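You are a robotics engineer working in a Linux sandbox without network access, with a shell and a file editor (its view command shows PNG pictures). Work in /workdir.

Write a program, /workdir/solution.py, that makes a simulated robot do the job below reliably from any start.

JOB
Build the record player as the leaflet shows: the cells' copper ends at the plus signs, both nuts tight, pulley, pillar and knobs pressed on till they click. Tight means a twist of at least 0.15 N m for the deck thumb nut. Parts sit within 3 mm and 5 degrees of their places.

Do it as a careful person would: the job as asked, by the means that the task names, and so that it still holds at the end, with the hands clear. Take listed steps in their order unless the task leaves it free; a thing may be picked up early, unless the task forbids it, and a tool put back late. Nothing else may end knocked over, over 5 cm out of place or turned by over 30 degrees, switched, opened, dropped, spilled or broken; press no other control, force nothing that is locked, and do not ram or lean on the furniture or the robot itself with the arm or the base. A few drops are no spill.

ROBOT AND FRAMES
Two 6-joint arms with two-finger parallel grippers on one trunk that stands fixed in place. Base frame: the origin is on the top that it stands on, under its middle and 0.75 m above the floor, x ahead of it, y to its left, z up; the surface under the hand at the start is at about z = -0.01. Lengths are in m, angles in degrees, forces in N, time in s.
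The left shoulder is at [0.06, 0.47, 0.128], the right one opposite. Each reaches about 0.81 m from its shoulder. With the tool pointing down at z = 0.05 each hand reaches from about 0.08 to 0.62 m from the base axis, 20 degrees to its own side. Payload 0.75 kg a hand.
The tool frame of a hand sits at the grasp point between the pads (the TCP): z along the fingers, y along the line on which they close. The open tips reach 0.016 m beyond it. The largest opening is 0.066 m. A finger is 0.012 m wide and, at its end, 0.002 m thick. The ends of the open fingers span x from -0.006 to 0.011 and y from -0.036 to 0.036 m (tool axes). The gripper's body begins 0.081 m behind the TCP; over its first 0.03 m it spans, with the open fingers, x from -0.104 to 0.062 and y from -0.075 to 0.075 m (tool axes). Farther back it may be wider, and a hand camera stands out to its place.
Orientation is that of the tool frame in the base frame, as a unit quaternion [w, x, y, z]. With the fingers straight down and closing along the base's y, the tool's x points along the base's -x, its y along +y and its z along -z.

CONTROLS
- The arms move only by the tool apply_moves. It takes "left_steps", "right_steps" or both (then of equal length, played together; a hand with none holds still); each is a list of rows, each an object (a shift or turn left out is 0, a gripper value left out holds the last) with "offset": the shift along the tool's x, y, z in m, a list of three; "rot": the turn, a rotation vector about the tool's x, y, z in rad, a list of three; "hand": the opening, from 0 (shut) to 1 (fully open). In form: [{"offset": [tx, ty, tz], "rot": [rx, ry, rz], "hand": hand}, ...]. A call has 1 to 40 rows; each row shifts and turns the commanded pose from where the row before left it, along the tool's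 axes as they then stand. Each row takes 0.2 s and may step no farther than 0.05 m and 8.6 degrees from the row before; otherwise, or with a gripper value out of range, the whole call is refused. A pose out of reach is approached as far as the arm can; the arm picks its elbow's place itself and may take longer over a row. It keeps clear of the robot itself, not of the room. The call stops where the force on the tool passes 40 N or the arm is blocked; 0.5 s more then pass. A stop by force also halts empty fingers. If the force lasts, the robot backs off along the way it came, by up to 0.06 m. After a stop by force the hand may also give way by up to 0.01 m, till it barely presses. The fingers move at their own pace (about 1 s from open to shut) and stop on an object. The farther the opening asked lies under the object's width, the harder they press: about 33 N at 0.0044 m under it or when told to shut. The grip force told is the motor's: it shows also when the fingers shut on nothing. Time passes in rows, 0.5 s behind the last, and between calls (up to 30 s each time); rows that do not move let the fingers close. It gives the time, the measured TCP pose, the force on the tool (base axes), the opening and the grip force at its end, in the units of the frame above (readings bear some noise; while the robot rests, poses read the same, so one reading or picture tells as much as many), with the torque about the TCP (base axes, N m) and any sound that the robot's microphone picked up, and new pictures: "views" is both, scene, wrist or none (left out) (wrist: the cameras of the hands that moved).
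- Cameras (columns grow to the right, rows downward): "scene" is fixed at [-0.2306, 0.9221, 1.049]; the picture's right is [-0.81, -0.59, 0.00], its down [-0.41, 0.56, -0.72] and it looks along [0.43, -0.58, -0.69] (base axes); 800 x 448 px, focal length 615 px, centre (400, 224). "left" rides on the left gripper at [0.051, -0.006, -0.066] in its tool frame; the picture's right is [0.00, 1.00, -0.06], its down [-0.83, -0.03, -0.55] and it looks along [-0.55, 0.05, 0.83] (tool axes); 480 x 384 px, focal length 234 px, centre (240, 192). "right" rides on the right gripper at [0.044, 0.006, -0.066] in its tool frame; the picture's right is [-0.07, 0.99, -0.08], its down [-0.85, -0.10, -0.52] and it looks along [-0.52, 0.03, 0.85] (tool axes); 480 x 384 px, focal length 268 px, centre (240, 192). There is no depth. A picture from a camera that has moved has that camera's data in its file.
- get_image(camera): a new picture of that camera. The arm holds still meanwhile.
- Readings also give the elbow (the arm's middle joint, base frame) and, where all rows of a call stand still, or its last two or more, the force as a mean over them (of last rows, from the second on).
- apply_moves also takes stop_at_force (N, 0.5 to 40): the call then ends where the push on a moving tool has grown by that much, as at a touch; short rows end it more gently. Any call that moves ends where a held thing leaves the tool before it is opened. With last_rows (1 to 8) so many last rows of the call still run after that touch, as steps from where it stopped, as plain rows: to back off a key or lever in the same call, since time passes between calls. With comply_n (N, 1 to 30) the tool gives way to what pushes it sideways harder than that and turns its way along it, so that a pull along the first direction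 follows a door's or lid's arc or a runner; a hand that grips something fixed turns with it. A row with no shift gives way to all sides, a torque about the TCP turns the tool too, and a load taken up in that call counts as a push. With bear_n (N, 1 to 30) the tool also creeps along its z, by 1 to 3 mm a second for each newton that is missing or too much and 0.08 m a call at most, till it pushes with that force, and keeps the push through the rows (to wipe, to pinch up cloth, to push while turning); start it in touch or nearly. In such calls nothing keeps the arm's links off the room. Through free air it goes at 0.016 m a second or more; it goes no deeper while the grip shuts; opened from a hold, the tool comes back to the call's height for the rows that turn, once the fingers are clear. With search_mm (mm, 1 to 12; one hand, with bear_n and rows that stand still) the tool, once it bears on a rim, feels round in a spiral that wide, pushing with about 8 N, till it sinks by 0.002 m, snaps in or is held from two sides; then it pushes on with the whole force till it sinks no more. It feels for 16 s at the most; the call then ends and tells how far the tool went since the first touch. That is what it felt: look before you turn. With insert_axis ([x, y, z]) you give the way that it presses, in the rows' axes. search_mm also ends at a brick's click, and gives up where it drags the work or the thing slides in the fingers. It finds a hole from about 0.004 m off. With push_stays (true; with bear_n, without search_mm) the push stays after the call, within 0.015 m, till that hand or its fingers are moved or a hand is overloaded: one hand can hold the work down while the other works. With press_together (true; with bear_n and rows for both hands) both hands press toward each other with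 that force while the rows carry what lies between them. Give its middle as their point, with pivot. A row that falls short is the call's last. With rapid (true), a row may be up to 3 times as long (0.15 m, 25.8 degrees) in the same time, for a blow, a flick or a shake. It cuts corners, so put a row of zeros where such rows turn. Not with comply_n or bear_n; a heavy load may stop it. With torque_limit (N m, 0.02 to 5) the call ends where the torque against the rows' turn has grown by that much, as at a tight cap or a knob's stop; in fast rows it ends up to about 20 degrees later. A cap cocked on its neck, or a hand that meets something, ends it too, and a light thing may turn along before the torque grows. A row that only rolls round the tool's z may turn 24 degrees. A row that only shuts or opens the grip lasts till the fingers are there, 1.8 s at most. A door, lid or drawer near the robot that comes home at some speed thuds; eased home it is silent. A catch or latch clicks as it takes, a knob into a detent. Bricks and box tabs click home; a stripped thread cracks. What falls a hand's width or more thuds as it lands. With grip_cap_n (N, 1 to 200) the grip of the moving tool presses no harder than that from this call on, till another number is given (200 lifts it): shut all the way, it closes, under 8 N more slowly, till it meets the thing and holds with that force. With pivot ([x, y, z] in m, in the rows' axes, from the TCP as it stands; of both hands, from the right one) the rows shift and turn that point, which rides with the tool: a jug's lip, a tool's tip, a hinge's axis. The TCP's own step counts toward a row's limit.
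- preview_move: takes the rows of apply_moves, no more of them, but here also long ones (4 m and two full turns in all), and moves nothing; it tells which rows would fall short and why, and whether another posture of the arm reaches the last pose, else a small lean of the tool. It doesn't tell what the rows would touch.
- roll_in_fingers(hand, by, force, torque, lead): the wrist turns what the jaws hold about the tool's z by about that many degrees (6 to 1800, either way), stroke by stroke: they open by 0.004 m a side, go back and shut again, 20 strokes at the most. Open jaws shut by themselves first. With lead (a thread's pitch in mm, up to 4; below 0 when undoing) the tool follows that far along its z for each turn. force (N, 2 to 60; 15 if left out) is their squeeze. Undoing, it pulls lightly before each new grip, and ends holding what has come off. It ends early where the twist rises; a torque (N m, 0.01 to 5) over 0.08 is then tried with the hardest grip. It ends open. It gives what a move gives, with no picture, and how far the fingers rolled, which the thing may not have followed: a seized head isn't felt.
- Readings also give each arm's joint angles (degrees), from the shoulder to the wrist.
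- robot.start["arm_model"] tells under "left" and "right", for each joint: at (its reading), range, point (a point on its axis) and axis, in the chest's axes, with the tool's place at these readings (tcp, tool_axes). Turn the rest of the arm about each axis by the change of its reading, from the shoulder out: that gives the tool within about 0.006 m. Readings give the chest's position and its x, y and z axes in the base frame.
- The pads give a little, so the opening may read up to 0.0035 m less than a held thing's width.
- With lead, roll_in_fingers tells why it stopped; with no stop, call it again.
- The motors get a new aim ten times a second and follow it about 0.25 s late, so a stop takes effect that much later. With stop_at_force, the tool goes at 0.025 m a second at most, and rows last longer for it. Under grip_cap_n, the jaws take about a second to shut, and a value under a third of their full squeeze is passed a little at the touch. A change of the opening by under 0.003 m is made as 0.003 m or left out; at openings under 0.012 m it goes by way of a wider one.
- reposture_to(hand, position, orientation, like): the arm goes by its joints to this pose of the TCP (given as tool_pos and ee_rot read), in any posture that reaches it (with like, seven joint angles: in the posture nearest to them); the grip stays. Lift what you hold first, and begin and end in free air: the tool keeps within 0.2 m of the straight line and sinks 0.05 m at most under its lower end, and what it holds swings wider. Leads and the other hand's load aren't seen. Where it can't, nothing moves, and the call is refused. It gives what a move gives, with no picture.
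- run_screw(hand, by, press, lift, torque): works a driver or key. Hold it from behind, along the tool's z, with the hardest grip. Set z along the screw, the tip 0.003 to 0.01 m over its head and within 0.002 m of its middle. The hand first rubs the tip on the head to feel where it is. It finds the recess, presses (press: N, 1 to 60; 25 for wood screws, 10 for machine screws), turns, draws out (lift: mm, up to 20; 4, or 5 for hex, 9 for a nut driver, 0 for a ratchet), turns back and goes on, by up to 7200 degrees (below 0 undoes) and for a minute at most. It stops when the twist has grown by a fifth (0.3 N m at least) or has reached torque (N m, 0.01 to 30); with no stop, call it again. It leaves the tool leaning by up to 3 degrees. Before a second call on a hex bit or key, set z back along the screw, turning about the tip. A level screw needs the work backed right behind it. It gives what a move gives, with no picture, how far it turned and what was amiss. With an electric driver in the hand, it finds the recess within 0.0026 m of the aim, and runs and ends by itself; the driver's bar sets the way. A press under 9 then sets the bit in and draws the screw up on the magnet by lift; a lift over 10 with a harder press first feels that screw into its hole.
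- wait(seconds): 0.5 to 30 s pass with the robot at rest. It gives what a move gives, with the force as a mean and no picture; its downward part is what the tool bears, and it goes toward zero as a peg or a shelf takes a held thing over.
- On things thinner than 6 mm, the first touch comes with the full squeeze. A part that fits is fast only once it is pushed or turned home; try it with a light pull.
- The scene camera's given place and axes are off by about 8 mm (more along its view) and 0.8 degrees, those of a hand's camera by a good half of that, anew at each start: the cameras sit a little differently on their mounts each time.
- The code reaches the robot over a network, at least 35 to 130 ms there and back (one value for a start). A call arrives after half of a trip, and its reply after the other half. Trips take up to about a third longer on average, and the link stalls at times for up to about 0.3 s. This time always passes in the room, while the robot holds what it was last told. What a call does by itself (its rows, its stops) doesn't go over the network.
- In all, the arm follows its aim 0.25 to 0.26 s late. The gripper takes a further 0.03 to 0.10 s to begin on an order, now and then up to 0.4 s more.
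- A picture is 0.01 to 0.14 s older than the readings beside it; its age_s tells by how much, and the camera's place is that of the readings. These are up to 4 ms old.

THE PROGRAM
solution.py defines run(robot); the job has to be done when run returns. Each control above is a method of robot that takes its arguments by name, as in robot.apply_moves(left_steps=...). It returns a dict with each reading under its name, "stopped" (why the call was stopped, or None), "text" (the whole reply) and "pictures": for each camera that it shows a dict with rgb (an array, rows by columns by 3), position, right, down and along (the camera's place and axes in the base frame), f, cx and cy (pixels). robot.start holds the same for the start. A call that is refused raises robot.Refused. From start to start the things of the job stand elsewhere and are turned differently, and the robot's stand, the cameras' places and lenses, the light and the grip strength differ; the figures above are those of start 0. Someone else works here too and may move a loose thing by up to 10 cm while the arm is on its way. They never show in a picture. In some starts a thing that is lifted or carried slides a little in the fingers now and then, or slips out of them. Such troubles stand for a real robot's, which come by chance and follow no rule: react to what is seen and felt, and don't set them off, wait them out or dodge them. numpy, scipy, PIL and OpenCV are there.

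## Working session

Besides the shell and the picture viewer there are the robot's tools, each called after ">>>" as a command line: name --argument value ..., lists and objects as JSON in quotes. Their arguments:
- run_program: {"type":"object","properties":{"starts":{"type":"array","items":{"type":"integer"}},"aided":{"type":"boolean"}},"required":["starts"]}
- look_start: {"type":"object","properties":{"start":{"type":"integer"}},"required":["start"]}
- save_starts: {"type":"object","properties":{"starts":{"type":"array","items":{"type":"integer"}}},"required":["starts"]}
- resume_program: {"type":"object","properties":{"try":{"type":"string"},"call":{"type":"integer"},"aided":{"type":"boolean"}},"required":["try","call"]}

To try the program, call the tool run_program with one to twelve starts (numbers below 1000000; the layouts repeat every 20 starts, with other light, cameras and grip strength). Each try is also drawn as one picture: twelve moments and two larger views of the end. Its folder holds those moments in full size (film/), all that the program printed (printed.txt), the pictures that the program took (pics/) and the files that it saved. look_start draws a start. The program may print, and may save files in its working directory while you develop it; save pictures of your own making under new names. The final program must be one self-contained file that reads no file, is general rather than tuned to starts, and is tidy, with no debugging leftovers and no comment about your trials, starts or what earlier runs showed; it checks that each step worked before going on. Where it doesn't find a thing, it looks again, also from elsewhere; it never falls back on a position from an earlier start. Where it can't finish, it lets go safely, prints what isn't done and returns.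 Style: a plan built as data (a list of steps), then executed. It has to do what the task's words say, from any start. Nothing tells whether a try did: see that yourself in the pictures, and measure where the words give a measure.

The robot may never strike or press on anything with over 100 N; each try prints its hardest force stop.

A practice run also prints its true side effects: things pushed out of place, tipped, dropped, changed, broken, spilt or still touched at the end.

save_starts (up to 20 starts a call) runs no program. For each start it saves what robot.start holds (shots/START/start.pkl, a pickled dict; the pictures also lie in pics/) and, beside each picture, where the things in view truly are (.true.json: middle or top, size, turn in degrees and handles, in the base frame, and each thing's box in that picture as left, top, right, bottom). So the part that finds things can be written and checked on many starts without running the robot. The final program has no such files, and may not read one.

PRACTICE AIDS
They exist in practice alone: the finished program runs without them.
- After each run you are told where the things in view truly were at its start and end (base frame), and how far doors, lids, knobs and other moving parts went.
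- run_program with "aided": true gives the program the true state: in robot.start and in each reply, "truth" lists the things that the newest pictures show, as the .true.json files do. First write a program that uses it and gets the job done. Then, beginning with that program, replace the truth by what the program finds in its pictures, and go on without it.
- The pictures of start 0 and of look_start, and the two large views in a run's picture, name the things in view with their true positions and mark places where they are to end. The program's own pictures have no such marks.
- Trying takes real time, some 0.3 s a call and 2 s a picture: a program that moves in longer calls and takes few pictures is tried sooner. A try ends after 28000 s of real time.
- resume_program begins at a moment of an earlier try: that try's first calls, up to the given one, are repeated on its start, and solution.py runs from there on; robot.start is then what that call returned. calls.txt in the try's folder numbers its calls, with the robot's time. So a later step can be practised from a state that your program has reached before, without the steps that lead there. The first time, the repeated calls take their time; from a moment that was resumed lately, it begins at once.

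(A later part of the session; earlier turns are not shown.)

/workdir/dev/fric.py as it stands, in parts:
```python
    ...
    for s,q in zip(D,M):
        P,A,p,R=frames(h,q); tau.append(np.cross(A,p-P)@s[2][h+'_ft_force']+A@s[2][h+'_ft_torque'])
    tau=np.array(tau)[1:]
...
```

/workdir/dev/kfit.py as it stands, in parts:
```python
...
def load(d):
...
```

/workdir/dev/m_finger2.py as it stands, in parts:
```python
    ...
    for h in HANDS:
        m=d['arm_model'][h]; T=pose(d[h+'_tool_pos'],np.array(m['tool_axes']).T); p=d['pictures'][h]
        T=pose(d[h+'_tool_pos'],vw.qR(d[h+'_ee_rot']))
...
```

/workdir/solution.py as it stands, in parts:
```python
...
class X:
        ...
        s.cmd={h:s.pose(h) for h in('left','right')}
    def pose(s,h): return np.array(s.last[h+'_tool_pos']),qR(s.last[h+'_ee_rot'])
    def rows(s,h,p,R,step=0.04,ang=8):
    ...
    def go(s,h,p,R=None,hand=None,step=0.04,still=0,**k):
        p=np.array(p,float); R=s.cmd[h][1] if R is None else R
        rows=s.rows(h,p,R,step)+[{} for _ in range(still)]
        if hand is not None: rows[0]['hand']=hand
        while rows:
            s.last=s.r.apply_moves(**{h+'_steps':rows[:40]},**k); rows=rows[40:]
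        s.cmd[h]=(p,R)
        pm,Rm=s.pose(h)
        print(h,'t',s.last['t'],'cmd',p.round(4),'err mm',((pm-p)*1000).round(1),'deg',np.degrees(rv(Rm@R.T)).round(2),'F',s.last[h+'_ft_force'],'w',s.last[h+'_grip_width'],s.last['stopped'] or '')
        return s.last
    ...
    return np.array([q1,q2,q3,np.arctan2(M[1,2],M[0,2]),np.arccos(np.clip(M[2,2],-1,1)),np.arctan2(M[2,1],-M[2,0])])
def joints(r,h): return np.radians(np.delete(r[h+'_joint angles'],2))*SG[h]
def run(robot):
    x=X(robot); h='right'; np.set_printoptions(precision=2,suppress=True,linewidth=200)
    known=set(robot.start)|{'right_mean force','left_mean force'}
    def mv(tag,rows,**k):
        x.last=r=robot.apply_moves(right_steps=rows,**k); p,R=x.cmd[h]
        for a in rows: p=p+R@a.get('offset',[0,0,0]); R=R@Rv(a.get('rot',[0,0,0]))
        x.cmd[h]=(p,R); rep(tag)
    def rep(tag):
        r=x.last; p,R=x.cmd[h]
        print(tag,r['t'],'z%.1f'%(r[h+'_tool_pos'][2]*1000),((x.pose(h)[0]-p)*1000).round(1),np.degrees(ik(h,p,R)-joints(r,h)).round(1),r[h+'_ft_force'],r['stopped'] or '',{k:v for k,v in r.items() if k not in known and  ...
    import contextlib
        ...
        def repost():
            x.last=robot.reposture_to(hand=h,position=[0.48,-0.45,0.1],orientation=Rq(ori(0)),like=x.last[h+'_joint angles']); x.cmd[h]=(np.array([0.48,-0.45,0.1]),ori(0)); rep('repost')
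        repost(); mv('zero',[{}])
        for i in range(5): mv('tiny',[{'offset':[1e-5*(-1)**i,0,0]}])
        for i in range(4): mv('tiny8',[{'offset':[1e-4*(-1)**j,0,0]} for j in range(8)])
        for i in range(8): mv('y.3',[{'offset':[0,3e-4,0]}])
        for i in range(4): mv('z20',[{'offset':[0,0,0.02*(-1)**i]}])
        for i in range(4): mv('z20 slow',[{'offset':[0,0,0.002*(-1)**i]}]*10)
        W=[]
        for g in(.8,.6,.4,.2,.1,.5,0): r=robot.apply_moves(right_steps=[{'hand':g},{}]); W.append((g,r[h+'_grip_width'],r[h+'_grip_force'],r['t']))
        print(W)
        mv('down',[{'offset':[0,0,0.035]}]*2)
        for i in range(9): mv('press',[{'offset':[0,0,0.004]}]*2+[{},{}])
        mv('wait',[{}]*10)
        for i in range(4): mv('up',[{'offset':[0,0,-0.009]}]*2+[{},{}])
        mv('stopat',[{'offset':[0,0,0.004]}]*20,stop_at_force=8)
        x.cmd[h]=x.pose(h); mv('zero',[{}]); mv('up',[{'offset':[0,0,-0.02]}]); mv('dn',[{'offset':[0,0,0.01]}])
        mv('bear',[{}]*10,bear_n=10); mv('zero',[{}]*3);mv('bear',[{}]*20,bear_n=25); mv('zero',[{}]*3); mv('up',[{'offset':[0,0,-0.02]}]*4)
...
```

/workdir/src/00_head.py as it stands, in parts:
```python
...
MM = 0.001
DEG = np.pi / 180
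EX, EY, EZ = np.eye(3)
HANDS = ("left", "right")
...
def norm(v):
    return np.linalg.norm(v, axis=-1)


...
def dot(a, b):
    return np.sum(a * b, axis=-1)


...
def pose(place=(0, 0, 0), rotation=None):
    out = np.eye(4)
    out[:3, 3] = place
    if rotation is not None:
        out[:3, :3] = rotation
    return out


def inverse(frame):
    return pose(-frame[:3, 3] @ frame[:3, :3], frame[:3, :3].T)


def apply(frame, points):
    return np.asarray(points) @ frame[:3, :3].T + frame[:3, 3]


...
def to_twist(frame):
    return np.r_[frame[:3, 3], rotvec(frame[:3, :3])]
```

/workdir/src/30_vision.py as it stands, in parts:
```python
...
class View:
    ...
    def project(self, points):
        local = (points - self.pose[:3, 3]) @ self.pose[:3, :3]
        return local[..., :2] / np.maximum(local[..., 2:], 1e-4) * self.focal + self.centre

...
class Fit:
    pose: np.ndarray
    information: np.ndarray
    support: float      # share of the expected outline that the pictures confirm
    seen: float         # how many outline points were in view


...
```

```bash
cd /workdir
cat > src/40_arm.py <<'E'
# ---------------------------------------------------------------------------
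# The arms: kinematics, sag and friction, and moves
# ---------------------------------------------------------------------------

UPPER_ARM, UPPER_BEND, FOREARM, WRIST_TO_TCP = 0.30586, 0.19596, 0.3, 0.19977
LONGEST_REACH = 0.6035
JOINT_LOW = np.radians([-170, -100, 19, -120, 12, -171])
JOINT_HIGH = np.radians([170, 67, 160, 120, 123, 171])
STIFFNESS = np.array([70.0, 360, 340, 70, 70, 10])          # N m / rad
FRICTION = np.radians([0.2, 0.2, 0.3, 0.1, 0.12, 0.33])     # the lag of each unloaded joint
FRICTION_PER_LOAD = np.radians([0, 0.06, 0.06, 0, 0, 0])
FULL_OPENING = 0.066
FINGERTIP = 15.9 * MM       # along the tool's z
PAD_MIDDLE = 3.7 * MM       # along the tool's x
DOWN = np.diag([-1.0, 1, -1])


def about(axis, angles):
    """Rotations about a coordinate axis, for an array of angles."""
    i, j = (axis + 1) % 3, (axis + 2) % 3
    out = np.zeros(np.shape(angles) + (3, 3))
    out[..., axis, axis] = 1
    out[..., i, i] = out[..., j, j] = np.cos(angles)
    out[..., j, i] = np.sin(angles)
    out[..., i, j] = -out[..., j, i]
    return out


def leaning(yaw, lean=0.0):
    """Tool axes with the fingers down, the camera looking along yaw and the tips swung that way by lean."""
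    return about(2, yaw) @ about(1, -np.asarray(lean)) @ DOWN


class Chain:
    """The nominal kinematics of one arm; joints and poses may come in batches."""

    def __init__(self, shoulder):
        self.shoulder = np.array(shoulder, float)

    def links(self, joints):
        """A point on each joint's axis, the axes, and the tool's pose."""
        q = np.moveaxis(joints, -1, 0)
        waist = about(2, q[0])
        elbow = self.shoulder + UPPER_ARM * (waist @ about(1, q[1] + UPPER_BEND))[..., 2]
        forearm = waist @ about(1, q[1] + q[2]) @ about(2, q[3])
        wrist = elbow + FOREARM * forearm[..., 2]
        tool = np.zeros(q.shape[1:] + (4, 4)) + np.eye(4)
        tool[..., :3, :3] = forearm @ about(1, q[4]) @ about(2, q[5])
        tool[..., :3, 3] = wrist + WRIST_TO_TCP * tool[..., :3, 2]
        shoulder = self.shoulder + 0 * elbow
        axes = waist[..., 2], waist[..., 1], waist[..., 1], forearm[..., 2], forearm[..., 1], tool[..., :3, 2]
        return np.stack([shoulder, shoulder, elbow, wrist, wrist, wrist], -2), np.stack(axes, -2), tool

    def tool(self, joints):
        return self.links(joints)[2]

    def jacobian(self, joints):
        points, axes, tool = self.links(joints)
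        return np.c_[np.cross(axes, tool[:3, 3] - points), axes].T

    def gravity(self, joints):
        """The torque of the arm's own weight on each joint."""
        points, axes, tool = self.links(joints)
        shoulder, _, elbow, wrist = points[:4]
        torque = np.zeros(6)
        for kilos, centre, carried_by in ((0.8, shoulder + 0.68 * (elbow - shoulder), 2),
                                          (0.74, elbow + 0.63 * (wrist - elbow), 3),
                                          (0.8, wrist + tool[:3, :3] @ (-0.012, 0, 0.085), 5)):
            torque[:carried_by] += dot(np.cross(centre - points, -9.81 * kilos * EZ), axes)[:carried_by]
        return torque

    def joints(self, tool):
        """Joint angles for a tool pose; out of reach, the elbow comes out straighter than its limit."""
        x, y, z = np.moveaxis(tool[..., :3, 3] - WRIST_TO_TCP * tool[..., :3, 2] - self.shoulder, -1, 0)
        cosine = (x * x + y * y + z * z - UPPER_ARM ** 2 - FOREARM ** 2) / (2 * UPPER_ARM * FOREARM)
        bend = np.arccos(np.clip(cosine, -1, 1))
        lift = np.arctan2(np.hypot(x, y), z) - np.arctan2(FOREARM * np.sin(bend), UPPER_ARM + FOREARM * np.cos(bend))
        waist = np.arctan2(y, x)
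        rest = np.swapaxes(about(2, waist) @ about(1, lift + bend), -1, -2) @ tool[..., :3, :3]
        return np.stack([waist, lift - UPPER_BEND, bend + UPPER_BEND,
                         np.arctan2(rest[..., 1, 2], rest[..., 0, 2]), np.arccos(np.clip(rest[..., 2, 2], -1, 1)),
                         np.arctan2(rest[..., 2, 1], -rest[..., 2, 0])], -1)


class Trouble(Exception):
    """A step did not go as planned; it may be tried again."""


class Arm:
    """One arm. Joint angles are the motors' readings; poses are true ones, as far as the arm is calibrated."""

    def __init__(self, robot, name):
        self.robot, self.name = robot, name
        model = robot.start["arm_model"][name]
        self.chain = Chain(np.add(model["point"][1], (0, 0, robot.start["chest position"][2])))
        self.side = np.sign(self.chain.shoulder[1])
        self.zero_error = np.zeros(6)       # true joint angles minus their readings
        self.mount_error = np.eye(4)        # true camera in the frame of the given one
        self.mount = np.eye(4)              # true camera in the tool frame
        self.lag = np.zeros((2, 6))         # what the friction model misses, going down and going up
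        self.held, self.grip = None, None   # the part in the fingers and its pose in the tool frame
        self.sounds = []
        self.read(robot.start)
        self.aim = self.joints - self.sag(self.joints)

    def read(self, reply):
        """Take in a reply; the finely given tool and elbow places sharpen the rounded joint angles."""
        value = {key[len(self.name) + 1:]: item for key, item in reply.items() if key.startswith(self.name + "_")}
        rough = np.radians(np.delete(value["joint angles"], 2)) * np.where((1, 0, 0, 1, 0, 1), -self.side, 1)
        points, _, tool = self.chain.links(rough)
        rows = np.vstack([self.chain.jacobian(rough)[:3] / (0.08 * MM), np.eye(6) / (0.03 * DEG)])
        miss = np.r_[(value["tool_pos"] - tool[:3, 3]) / (0.08 * MM), np.zeros(6)]
        self.joints = rough + np.linalg.lstsq(rows, miss, rcond=None)[0]
        self.force = np.array(value.get("mean force", value["ft_force"]), float)
        self.torque = np.array(value["ft_torque"], float)
        self.opening, self.squeeze = value["grip_width"], value["grip_force"]

    @property
    def tool(self):
        return self.tool_at(self.joints)

    def tool_at(self, joints):
        return self.chain.tool(joints + self.zero_error)

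    def joints_for(self, tool):
        return self.chain.joints(tool) - self.zero_error

    def reaches(self, tool):
        joints = self.joints_for(tool)
        return ((joints > JOINT_LOW) & (joints < JOINT_HIGH)).all(-1)

    def sag(self, joints):
        return self.chain.gravity(joints) / STIFFNESS

    def friction(self, joints):
        return FRICTION + FRICTION_PER_LOAD * abs(self.chain.gravity(joints))

    def lead(self, joints, way):
        """How far the aim must lie from these joint angles for each joint to arrive going that way."""
        return way * self.friction(joints) + abs(way) * np.where(way > 0, self.lag[1], self.lag[0]) - self.sag(joints)

    def send(self, aims, opening=None, rest=0, **options):
        """Lead the motors' aim through these joint angles, one row each unless a step is too long for that."""
        rows, poses = [], [self.chain.tool(self.aim)]
        for aim in aims:
            step = to_twist(inverse(poses[-1]) @ self.chain.tool(aim))
            count = int(max(norm(step[:3]) / 0.045, norm(step[3:]) / (8 * DEG), abs(aim - self.aim).max() / 0.5)) + 1
            poses += list(self.chain.tool(np.linspace(self.aim, aim, count + 1)[1:]))
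            self.aim = np.array(aim)
        for before, after in zip(poses, poses[1:]):
            step = to_twist(inverse(before) @ after)
            rows.append({"offset": step[:3].tolist(), "rot": step[3:].tolist()})
        rows += [{} for _ in range(max(rest, not rows))]
        if opening is not None:
            rows[0]["hand"] = float(np.clip(opening / FULL_OPENING, 0, 1))
        for first in range(0, len(rows), 40):
            reply = self.robot.apply_moves(**{self.name + "_steps": rows[first:first + 40]}, **options)
            self.read(reply)
            self.sounds += [line for line in reply["text"].splitlines() if "sound" in line]
            if reply["stopped"] or "out of reach" in reply["text"]:
                self.aim = self.joints - self.sag(self.joints)
                raise Trouble(f"the {self.name} arm was stopped: {reply['stopped'] or 'out of reach'}")

    def follow(self, path, **options):
        """Move through free air along joint angles, with the aim ahead by the sag and the friction."""
        aims, before, way = [], self.joints, np.zeros(6)
        lead = self.aim - self.joints + self.sag(self.joints)
        run = np.zeros(6)
        for joints in path:
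            moves = abs(joints - before) > 0.03 * DEG
            run = np.where(moves & (np.sign(joints - before) != way), 0, run) + abs(joints - before) * moves
            way = np.where(moves, np.sign(joints - before), way)
            before = np.where(moves, joints, before)
            aims.append(joints + self.lead(joints, way) + lead * (way == 0))
        self.send(aims, **options)
        miss = np.clip(path[-1] - self.joints, -0.5 * DEG, 0.5 * DEG)
        self.lag[(way > 0).astype(int), range(6)] += 0.4 * miss * (run > 0.3 * DEG)
        self.lag = np.clip(self.lag, -0.6 * DEG, 0.6 * DEG)

    def route(self, stations, pace=1.0):
        """Joint angles for each row of a move through the stations, easing in and out."""
        path = []
        for start, end in zip([self.joints] + list(stations), stations):
            tools = self.chain.tool(np.linspace(start, end, 9))
            steps = np.array([to_twist(inverse(a) @ b) for a, b in zip(tools, tools[1:])])
            length = 8 * max(norm(steps[:, :3]).max() / 0.04, norm(steps[:, 3:]).max() / (7 * DEG)) / pace
            speed = np.r_[0.4, np.ones(int(length)), 0.6, 0.2] if length > 0.3 else np.ones(1)
            path += list(start + np.outer(np.cumsum(speed) / speed.sum(), end - start))
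        return path

    def picture(self):
        shot = self.robot.get_image(camera=self.name)["pictures"][self.name]
        return HandView(self, shot)


class HandView(View):
    """A hand camera's picture, with the arm's readings at that moment."""

    def __init__(self, arm, shot):
        axes = Rotation.from_matrix(np.transpose([shot["right"], shot["down"], shot["along"]])).as_matrix()
        super().__init__(shot["rgb"], shot["f"], (shot["cx"], shot["cy"]), pose(shot["position"], axes))
        self.arm, self.joints, self.opening = arm, arm.joints, arm.opening
        self.given_mount = inverse(arm.chain.tool(arm.joints)) @ self.pose
        self.place()

    def place(self):
        """Apply the arm's present calibration, and mask the fingers."""
        self.pose = self.arm.mount
        self.free = np.ones_like(self.free)
        for side, beam in itertools.product((1, -1), FINGER_BEAMS):
            corners = np.array([(x, side * (self.opening / 2 / MM + y), z)
                                for z, *edges, thick in beam for x in edges for y in (0, thick)]) * MM
            cv2.fillConvexPoly(self.free, cv2.convexHull(np.rint(self.project(corners)).astype(np.int32)), 0)
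        self.free = cv2.erode(self.free, np.ones((5, 5)), borderValue=0)
        self.pose = self.arm.tool_at(self.joints) @ self.given_mount @ self.arm.mount_error
        self.tool = self.pose @ inverse(self.arm.mount)


# Cross-sections of a finger's beams and bridge: z, from x, to x, thickness (mm, tool axes).
FINGER_BEAMS = (((15.9, -1.5, 8.8, 0.9), (-5.3, -4.9, 4.7, 8), (-35, -9.6, 0, 16.5), (-62, -15, -5, 19)),
                ((15.9, -1.5, 8.8, 0.9), (-5.3, 4.7, 14.1, 7.5), (-38, 13.5, 22.5, 17.5)),
                ((-38, 13.5, 22.5, 17.5), (-47, 20, 31, 20), (-60, 20, 31, 20)),
                ((-55, -14, 30, 20), (-70, -14, 24, 20)))
E
sed -i 's/        points, _, tool = self.chain.links(rough)/        tool = self.chain.tool(rough)/; s/the finely given tool and elbow places sharpen/the finely given tool place sharpens/' src/40_arm.py
cat > dev/paints.py <<'E'
PAINTS=dict.fromkeys('wood grey black cream steel brass red teal copper blue brown pine dark'.split())
E
cat > body.py <<'E'
SURVEY = ((40, 0.36, 0.22, 0, 10), (62, 0.47, 0.19, -50, 10), (78, 0.36, 0.21, 25, -10), (72, 0.22, 0.21, -5, -15),
          (35, 0.21, 0.21, 0, -12), (5, 0.23, 0.20, 30, -5), (0, 0.38, 0.21, -15, 0), (5, 0.48, 0.19, 75, -5), (24, 0.42, 0.20, 0, -8), (42, 0.44, 0.20, -110, -10), (55, 0.42, 0.20, 115, -10), (50, 0.52, 0.16, 5, 5), (52, 0.36, 0.16, -25, 25))
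def run(robot):
    arms=[Arm(robot,h) for h in HANDS]; log=[]
    def at(arm,a,r,z,roll,lean):
        a=-arm.side*a*DEG
        return arm.joints_for(pose(np.r_[arm.chain.shoulder[:2]+r*np.array([np.cos(a),np.sin(a)]),z],leaning(a-arm.side*roll*DEG,lean*DEG)))
    park=lambda arm:arm.follow(arm.route([at(arm,-10,0.22,0.24,0,0)]))
    park(arms[1])
    for arm in arms:
        for s in SURVEY:
            q=at(arm,*s); arm.follow(arm.route([q]),rest=1)
            log.append((arm.name,arm.joints,arm.opening,robot.get_image(camera=arm.name)['pictures'][arm.name],q))
        park(arm)
    import pickle; pickle.dump(log,open('survey.pkl','wb'))
E
cat src/00_head.py src/30_vision.py src/40_arm.py body.py > solution.py; python3 - <<'E'
import pickle,types
exec(open('/workdir/solution.py').read())
r=types.SimpleNamespace(start=pickle.load(open('/workdir/shots/0/start.pkl','rb'))); arm=Arm(r,'right')
for a,rr,z,roll,lean in SURVEY:
    a*=DEG;T=pose(np.r_[arm.chain.shoulder[:2]+rr*np.array([np.cos(a),np.sin(a)]),z],leaning(a+roll*DEG,lean*DEG)); print(arm.reaches(T),T[:3,3].round(2),apply(T,[-.104,0,-.1]).round(2),np.degrees(arm.joints_for(T)).round())
E
```

```text
True [ 0.34 -0.24  0.22] [ 0.4  -0.18  0.34] [ 40.  -6. 100.  -0.  77.   0.]
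True [ 0.28 -0.06  0.19] [ 0.36 -0.04  0.31] [65. 18. 74. -8. 82. 54.]
True [ 0.13 -0.12  0.21] [ 0.11 -0.    0.29] [ 80.   6.  86.  -4.  97. -23.]
True [ 0.13 -0.26  0.21] [ 0.18 -0.14  0.28] [ 71. -16. 112.   1.  99.   4.]
True [ 0.23 -0.35  0.21] [ 0.33 -0.28  0.29] [ 35. -20. 115.  -0.  97.  -0.]
True [ 0.29 -0.45  0.2 ] [ 0.38 -0.39  0.29] [  7. -21. 117.  -2.  89. -28.]
True [ 0.44 -0.47  0.21] [ 0.54 -0.5   0.31] [ 0.  4. 89.  0. 87. 15.]
True [ 0.54 -0.43  0.19] [ 0.56 -0.32  0.28] [  7.  26.  61.  -5.  95. -73.]
True [ 0.44 -0.3   0.2 ] [ 0.55 -0.25  0.28] [24. 18. 72. -0. 98. -0.]
True [ 0.39 -0.18  0.2 ] [ 0.43 -0.29  0.28] [ 38.  14.  78.  10.  86. 105.]
True [ 0.3  -0.13  0.2 ] [ 0.18 -0.11  0.28] [  59.    9.   84.   -9.   83. -110.]
True [ 0.39 -0.07  0.16] [0.45 0.01 0.27] [50. 30. 59.  0. 85. -5.]
True [ 0.28 -0.19  0.16] [ 0.33 -0.16  0.29] [ 59. -11. 119. -17.  52.  40.]
```

```bash
cd /workdir && ls -la . src dev runs | head -100
```

```text
.:
total 72
drwxr-xr-x  9 agent agent  4096 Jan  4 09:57 .
drwxr-xr-x 22 root  root   4096 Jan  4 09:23 ..
-rw-r--r--  1 agent agent  1011 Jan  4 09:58 body.py
drwxr-xr-x  2 agent agent  4096 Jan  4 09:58 dev
drwxr-xr-x  2 agent agent  4096 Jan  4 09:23 pics
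drwxr-xr-x  9 agent agent  4096 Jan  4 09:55 runs
drwxr-xr-x 22 agent agent  4096 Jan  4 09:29 shots
-rw-r--r--  1 agent agent 21921 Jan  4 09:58 solution.py
drwxr-xr-x  2 agent agent  4096 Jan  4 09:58 src
drwxr-xr-x  3 agent agent  4096 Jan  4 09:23 start0
drwxr-xr-x  2 agent agent  4096 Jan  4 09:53 tmp
-rw-r--r--  1 agent agent  2955 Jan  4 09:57 xlib.py

dev:
total 60
drwxr-xr-x 2 agent agent 4096 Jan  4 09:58 .
drwxr-xr-x 9 agent agent 4096 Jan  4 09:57 ..
-rw-r--r-- 1 agent agent 4147 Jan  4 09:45 ba.py
-rw-r--r-- 1 agent agent 1482 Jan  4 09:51 core.py
-rw-r--r-- 1 agent agent 1423 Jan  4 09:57 fric.py
-rw-r--r-- 1 agent agent  723 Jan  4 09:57 fric2.py
-rw-r--r-- 1 agent agent 3159 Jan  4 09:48 kfit.py
-rw-r--r-- 1 agent agent 2917 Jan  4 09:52 m_case.py
-rw-r--r-- 1 agent agent 1442 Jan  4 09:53 m_finger.py
-rw-r--r-- 1 agent agent 1667 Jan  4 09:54 m_finger2.py
-rw-r--r-- 1 agent agent 3796 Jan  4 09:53 m_parts.py
-rw-r--r-- 1 agent agent 2213 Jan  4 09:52 measure.py
-rw-r--r-- 1 agent agent  103 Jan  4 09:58 paints.py
-rw-r--r-- 1 agent agent 2084 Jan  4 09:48 views.py

runs:
total 36
drwxr-xr-x 9 agent agent 4096 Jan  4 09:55 .
drwxr-xr-x 9 agent agent 4096 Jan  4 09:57 ..
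drwxr-xr-x 3 agent agent 4096 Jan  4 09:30 002_start1
drwxr-xr-x 4 agent agent 4096 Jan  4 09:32 003_start0
drwxr-xr-x 4 agent agent 4096 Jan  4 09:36 004_start1
drwxr-xr-x 4 agent agent 4096 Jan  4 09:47 005_start13
drwxr-xr-x 4 agent agent 4096 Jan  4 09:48 005_start16
drwxr-xr-x 4 agent agent 4096 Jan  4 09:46 005_start9
drwxr-xr-x 4 agent agent 4096 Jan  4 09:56 006_start1

src:
total 44
drwxr-xr-x 2 agent agent  4096 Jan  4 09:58 .
drwxr-xr-x 9 agent agent  4096 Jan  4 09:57 ..
-rw-r--r-- 1 agent agent  2069 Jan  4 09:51 00_head.py
-rw-r--r-- 1 agent agent 10597 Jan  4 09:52 10_shape.py
-rw-r--r-- 1 agent agent  7118 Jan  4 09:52 30_vision.py
-rw-r--r-- 1 agent agent 11723 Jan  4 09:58 40_arm.py
```

```bash
cd /workdir && cat src/00_head.py src/10_shape.py
```

```text
"""Build the record player kit with two soft arms and their hand cameras."""
import copy
import itertools
from dataclasses import dataclass, field

import cv2
import numpy as np
from scipy import ndimage
from scipy.linalg import block_diag
from scipy.spatial.transform import Rotation

MM = 0.001
DEG = np.pi / 180
EX, EY, EZ = np.eye(3)
HANDS = ("left", "right")


# ---------------------------------------------------------------------------
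# Poses (4 x 4 matrices) and twists (shift, then rotation vector)
# ---------------------------------------------------------------------------

def norm(v):
    return np.linalg.norm(v, axis=-1)


def unit(v):
    v = np.asarray(v, float)
    return v / np.maximum(norm(v), 1e-12)[..., None]


def dot(a, b):
    return np.sum(a * b, axis=-1)


def angle(a, b):
    return np.arccos(np.clip(dot(unit(a), unit(b)), -1, 1))


def wrap(a):
    return (a + np.pi) % (2 * np.pi) - np.pi


def heading(v):
    return np.arctan2(v[1], v[0])


def turn(rotvec):
    return cv2.Rodrigues(np.array(rotvec, float))[0]


def rotvec(rotation):
    return Rotation.from_matrix(rotation).as_rotvec()


def swing(a, b):
    """The smallest rotation that takes direction a to direction b."""
    axis = np.cross(a, b)
    if norm(axis) < 1e-9:
        axis = np.cross(a, EX if abs(unit(a)[0]) < 0.9 else EY)
    return turn(unit(axis) * angle(a, b))


def pose(place=(0, 0, 0), rotation=None):
    out = np.eye(4)
    out[:3, 3] = place
    if rotation is not None:
        out[:3, :3] = rotation
    return out


def inverse(frame):
    return pose(-frame[:3, 3] @ frame[:3, :3], frame[:3, :3].T)


def apply(frame, points):
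    return np.asarray(points) @ frame[:3, :3].T + frame[:3, 3]


def shifted(frame, shift):
    return pose(frame[:3, 3] + shift, frame[:3, :3])


def turned(frame, rotation, about):
    return pose(about + rotation @ (frame[:3, 3] - about), rotation @ frame[:3, :3])


def from_twist(twist):
    return pose(twist[:3], turn(twist[3:6]))


def to_twist(frame):
    return np.r_[frame[:3, 3], rotvec(frame[:3, :3])]
# ---------------------------------------------------------------------------
# Shapes: turned and box-like pieces, given in millimetres
# ---------------------------------------------------------------------------

SQUARE = ((1, 1), (-1, 1), (-1, -1), (1, -1))


def crease_weight(paint, other):
    return 1.0 if paint != other else 0.0 if paint == "black" else 0.4


class Shape:
    """A rigid body as edges (for fitting), skin points (for colour) and solids (for hiding and clearance)."""

    def __init__(self, scale=1.0, spacing=2.0):
        self.unit = scale * MM
        self.spacing = spacing
        self.edges = np.zeros((0, 17))   # point, tangent, both faces' normals and widths, rounding, weights
        self.limbs = np.zeros((0, 9))    # point on the axis, axis, radius, slope, side
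        self.skin = np.zeros((0, 7))     # point, normal, paint
        self.solids = []                 # frame, half sizes, round

    def _edge(self, points, tangent, first, second, widths=(99, 99), rounding=0.0, rim=1.0, crease=1.0):
        """An edge weighs `rim` where only one of its faces is seen and `crease` where both are."""
        style = np.r_[np.r_[widths, rounding] * self.unit, rim, crease]
        columns = [np.broadcast_to(c, points.shape) for c in (points * self.unit, tangent, first, second)]
        self.edges = np.vstack([self.edges, np.hstack(columns + [np.tile(style, (len(points), 1))])])

    def _skin(self, points, normal, paint):
        if paint:
            rows = np.c_[points * self.unit, np.broadcast_to(normal, points.shape),
                         np.full(len(points), list(PAINTS).index(paint))]
            self.skin = np.vstack([self.skin, rows])

    def _steps(self, length, least=1, coarser=1.0):
        count = max(least, int(length / (self.spacing * coarser) + 0.43))
        return (np.arange(count) + 0.5) / count

    def _spokes(self, radius, axis, least=12, coarser=1.0):
        around = 2 * np.pi * self._steps(2 * np.pi * radius, least, coarser)
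        return np.c_[np.cos(around), np.sin(around), 0 * around] @ swing(EZ, axis).T

    def solid(self, centre, half, rotation=None, is_round=False):
        self.solids.append((pose(np.array(centre) * self.unit, rotation), np.array(half) * self.unit, is_round))
        return self

    def line(self, start, end, first=EZ, second=EZ, **style):
        start, end = np.array(start, float), np.array(end, float)
        points = start + np.outer(self._steps(norm(end - start), 2), end - start)
        self._edge(points, unit(end - start), first, second, **style)
        return self

    def polygon(self, corners, **style):
        for start, end in zip(corners, np.roll(corners, -1, axis=0)):
            self.line(start, end, **style)
        return self

    def circle(self, centre, radius, normal=EZ, least=20, **style):
        spokes = self._spokes(radius, normal, least)
        self._edge(centre + radius * spokes, np.cross(normal, spokes), normal, normal, **style)
        return self

    def patch(self, centre, half, paint, coarser=2.0):
        grid = itertools.product(*((2 * self._steps(2 * h, 1, coarser) - 1) * h for h in half), [0])
        self._skin(np.array(list(grid)) + centre, EZ, paint)
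        return self

    def lathe(self, profile, at=(0, 0, 0), axis=EZ, rounding=0.0, filled=True):
        """A turned piece. Profile rows are radius, height and the next face's paint; the body is on their left."""
        at, axis = np.array(at, float), np.array(axis, float)
        corners = np.array([row[:2] for row in profile], float)
        runs = np.diff(corners, axis=0)
        normals = unit(np.c_[runs[:, 1], -runs[:, 0]])
        for i, ((radius, height), before, after) in enumerate(zip(corners[1:-1], normals, normals[1:])):
            spokes = self._spokes(radius, axis)
            bend = before[0] * after[1] - before[1] * after[0]
            self._edge(at + radius * spokes + height * axis, np.cross(axis, spokes),
                       before[0] * spokes + before[1] * axis, after[0] * spokes + after[1] * axis,
                       widths=norm(runs[i:i + 2]), rounding=rounding * (bend > 0.9 and before[0] + after[0] > 0),
                       rim=float(bend > 0.01), crease=crease_weight(profile[i][2], profile[i + 1][2]))
        for start, run, normal, row in zip(corners, runs, normals, profile):
            for radius, height in start + np.outer(self._steps(norm(run), 0, 2.0), run):
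                spokes = self._spokes(radius, axis, 3, 2.0)
                self._skin(at + radius * spokes + height * axis, normal[0] * spokes + normal[1] * axis, row[2])
            if run[1] < 1.2 or normal[0] < 0.3:
                continue
            for (radius, height), side in itertools.product(start + np.outer(self._steps(run[1]), run), (1, -1)):
                limb = np.r_[(at + height * axis) * self.unit, axis, radius * self.unit, run[0] / run[1], side]
                self.limbs = np.vstack([self.limbs, limb])
            slices = 1 + int(abs(run[0]) / 3) if filled else 0
            for radius, height in start + np.outer((np.arange(slices) + 0.5) / max(slices, 1), run):
                radius -= abs(run[0]) / slices / 2
                self.solid(at + height * axis, (radius, radius, run[1] / slices / 2), swing(EZ, axis), True)
        return self

    def block(self, low, high, paint=None, rounding=0.0, filled=True):
        low, high = np.array(low, float), np.array(high, float)
        centre, half, axes = (low + high) / 2, abs(high - low) / 2, np.eye(3)
        for i, a, b in itertools.product(range(3), (1, -1), (1, -1)):
            first, second = a * axes[i - 1], b * axes[i - 2]
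            middle = centre + (first + second) * half
            self.line(middle - axes[i] * half, middle + axes[i] * half, first, second, rounding=rounding,
                      widths=(2 * half[i - 2], 2 * half[i - 1]), crease=crease_weight(paint, paint))
        for i, side in itertools.product(range(3), (1, -1)):
            ticks = [[side] if j == i else 2 * self._steps(2 * half[j], 1, 2.0) - 1 for j in range(3)]
            self._skin(centre + np.array(list(itertools.product(*ticks))) * half, side * axes[i], paint)
        return self.solid(centre, half) if filled else self

    def tray(self, centre, half, wall, low, floor, high, paint):
        """Four upright walls round an open rectangle."""
        (x, y), (a, b) = centre, half
        inner = np.array([(x + i * (a - wall), y + j * (b - wall), 0) for i, j in SQUARE])
        outer = np.array([(x + i * a, y + j * b, 0) for i, j in SQUARE])
        style = dict(widths=(wall, high - low), crease=crease_weight(paint, paint))
        self.polygon(inner + floor * EZ)
        for i, out in enumerate((EX, EY, -EX, -EY)):
            self.line(*outer[[i - 1, i]] + high * EZ, EZ, out, **style)
            self.line(*inner[[i - 1, i]] + high * EZ, EZ, -out, **style)
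            self.line(*outer[[i - 1, i]] + low * EZ, -EZ, out, rim=0.5)
            self.line(outer[i] + low * EZ, outer[i] + high * EZ, out, np.cross(EZ, out), crease=0.0)
        for side in (1, -1):
            for middle, size in (((x + side * (a - wall / 2), y), (wall / 2, b)),
                                 ((x, y + side * (b - wall / 2)), (a, wall / 2))):
                self.solid((*middle, (low + high) / 2), (*size, (high - low) / 2))
                self.patch((*middle, high), size, paint)
        return self

    def outline(self, eye, resolution):
        """Points, tangents and weights of the edges as seen from the eye.

        Edges that face away weigh nothing, nor do creases within `resolution` (an angle) of the next edge.
        """
        point, tangent, first, second = (self.edges[:, i:i + 3] for i in (0, 3, 6, 9))
        rounding, as_rim, as_crease = self.edges[:, 14:].T
        ray = unit(eye - point)
        facing = np.c_[dot(first, ray), dot(second, ray)]
        crease = facing.min(1) > 0
        rim = (facing.max(1) > 0.05) & ~crease
        out = unit(np.cross(tangent, ray))
        out = np.where(crease[:, None], unit(first + second), out * np.sign(dot(out, first + second))[:, None])
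        point = point + rounding[:, None] * (out - first - second)
        apart = (facing * self.edges[:, 12:14]).min(1) > resolution * norm(eye - point)
        weight = rim * as_rim + apart * as_crease * np.where(rounding > 0, 0.6, 1.0)
        centre, axis = self.limbs[:, :3], self.limbs[:, 3:6]
        radius, slope, side = self.limbs[:, 6:].T
        height = dot(eye - centre, axis)
        across = eye - centre - height[:, None] * axis
        cosine = (radius + slope * height) / np.maximum(norm(across), 1e-9)
        sine = side * np.sqrt(np.clip(1 - cosine ** 2, 0, 1))
        spoke = np.clip(cosine, -1, 1)[:, None] * unit(across) + sine[:, None] * np.cross(axis, unit(across))
        limb_weight = (abs(cosine) < 0.95) * norm(across) / norm(eye - centre)
        return (np.vstack([point, centre + radius[:, None] * spoke]),
                np.vstack([tangent, unit(axis + slope[:, None] * spoke)]), np.r_[weight, limb_weight])

    def hides(self, points, eye, grown=-0.35 * MM):
        """Which of the points lie behind this body, seen from the eye (all in its own frame)."""
        hidden = np.zeros(len(points), bool)
        for frame, half, is_round in self.solids:
            start = (points - frame[:3, 3]) @ frame[:3, :3]
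            ray = (eye - frame[:3, 3]) @ frame[:3, :3] - start + 1e-12
            half = half + grown
            a, b = (-half - start) / ray, (half - start) / ray
            enter, leave = np.minimum(a, b).max(1), np.maximum(a, b).min(1)
            if is_round:
                square = dot(ray[:, :2], ray[:, :2])
                middle = -dot(start[:, :2], ray[:, :2]) / square
                chord = np.sqrt(np.maximum(middle ** 2 - (dot(start[:, :2], start[:, :2]) - half[0] ** 2) / square, 0))
                enter, leave = np.maximum(enter, middle - chord), np.minimum(leave, middle + chord)
            hidden |= np.maximum(enter, 0) < np.minimum(leave, 1)
        return hidden

    def distance(self, points):
        """Signed distance from points in this body's frame to its solids."""
        nearest = np.full(points.shape[:-1], np.inf)
        for frame, half, is_round in self.solids:
            local = abs((points - frame[:3, 3]) @ frame[:3, :3])
            gap = np.stack([norm(local[..., :2]), local[..., 2]], -1) - half[1:] if is_round else local - half
            nearest = np.minimum(nearest, norm(np.maximum(gap, 0)) + np.minimum(gap.max(-1), 0))
        return nearest
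```

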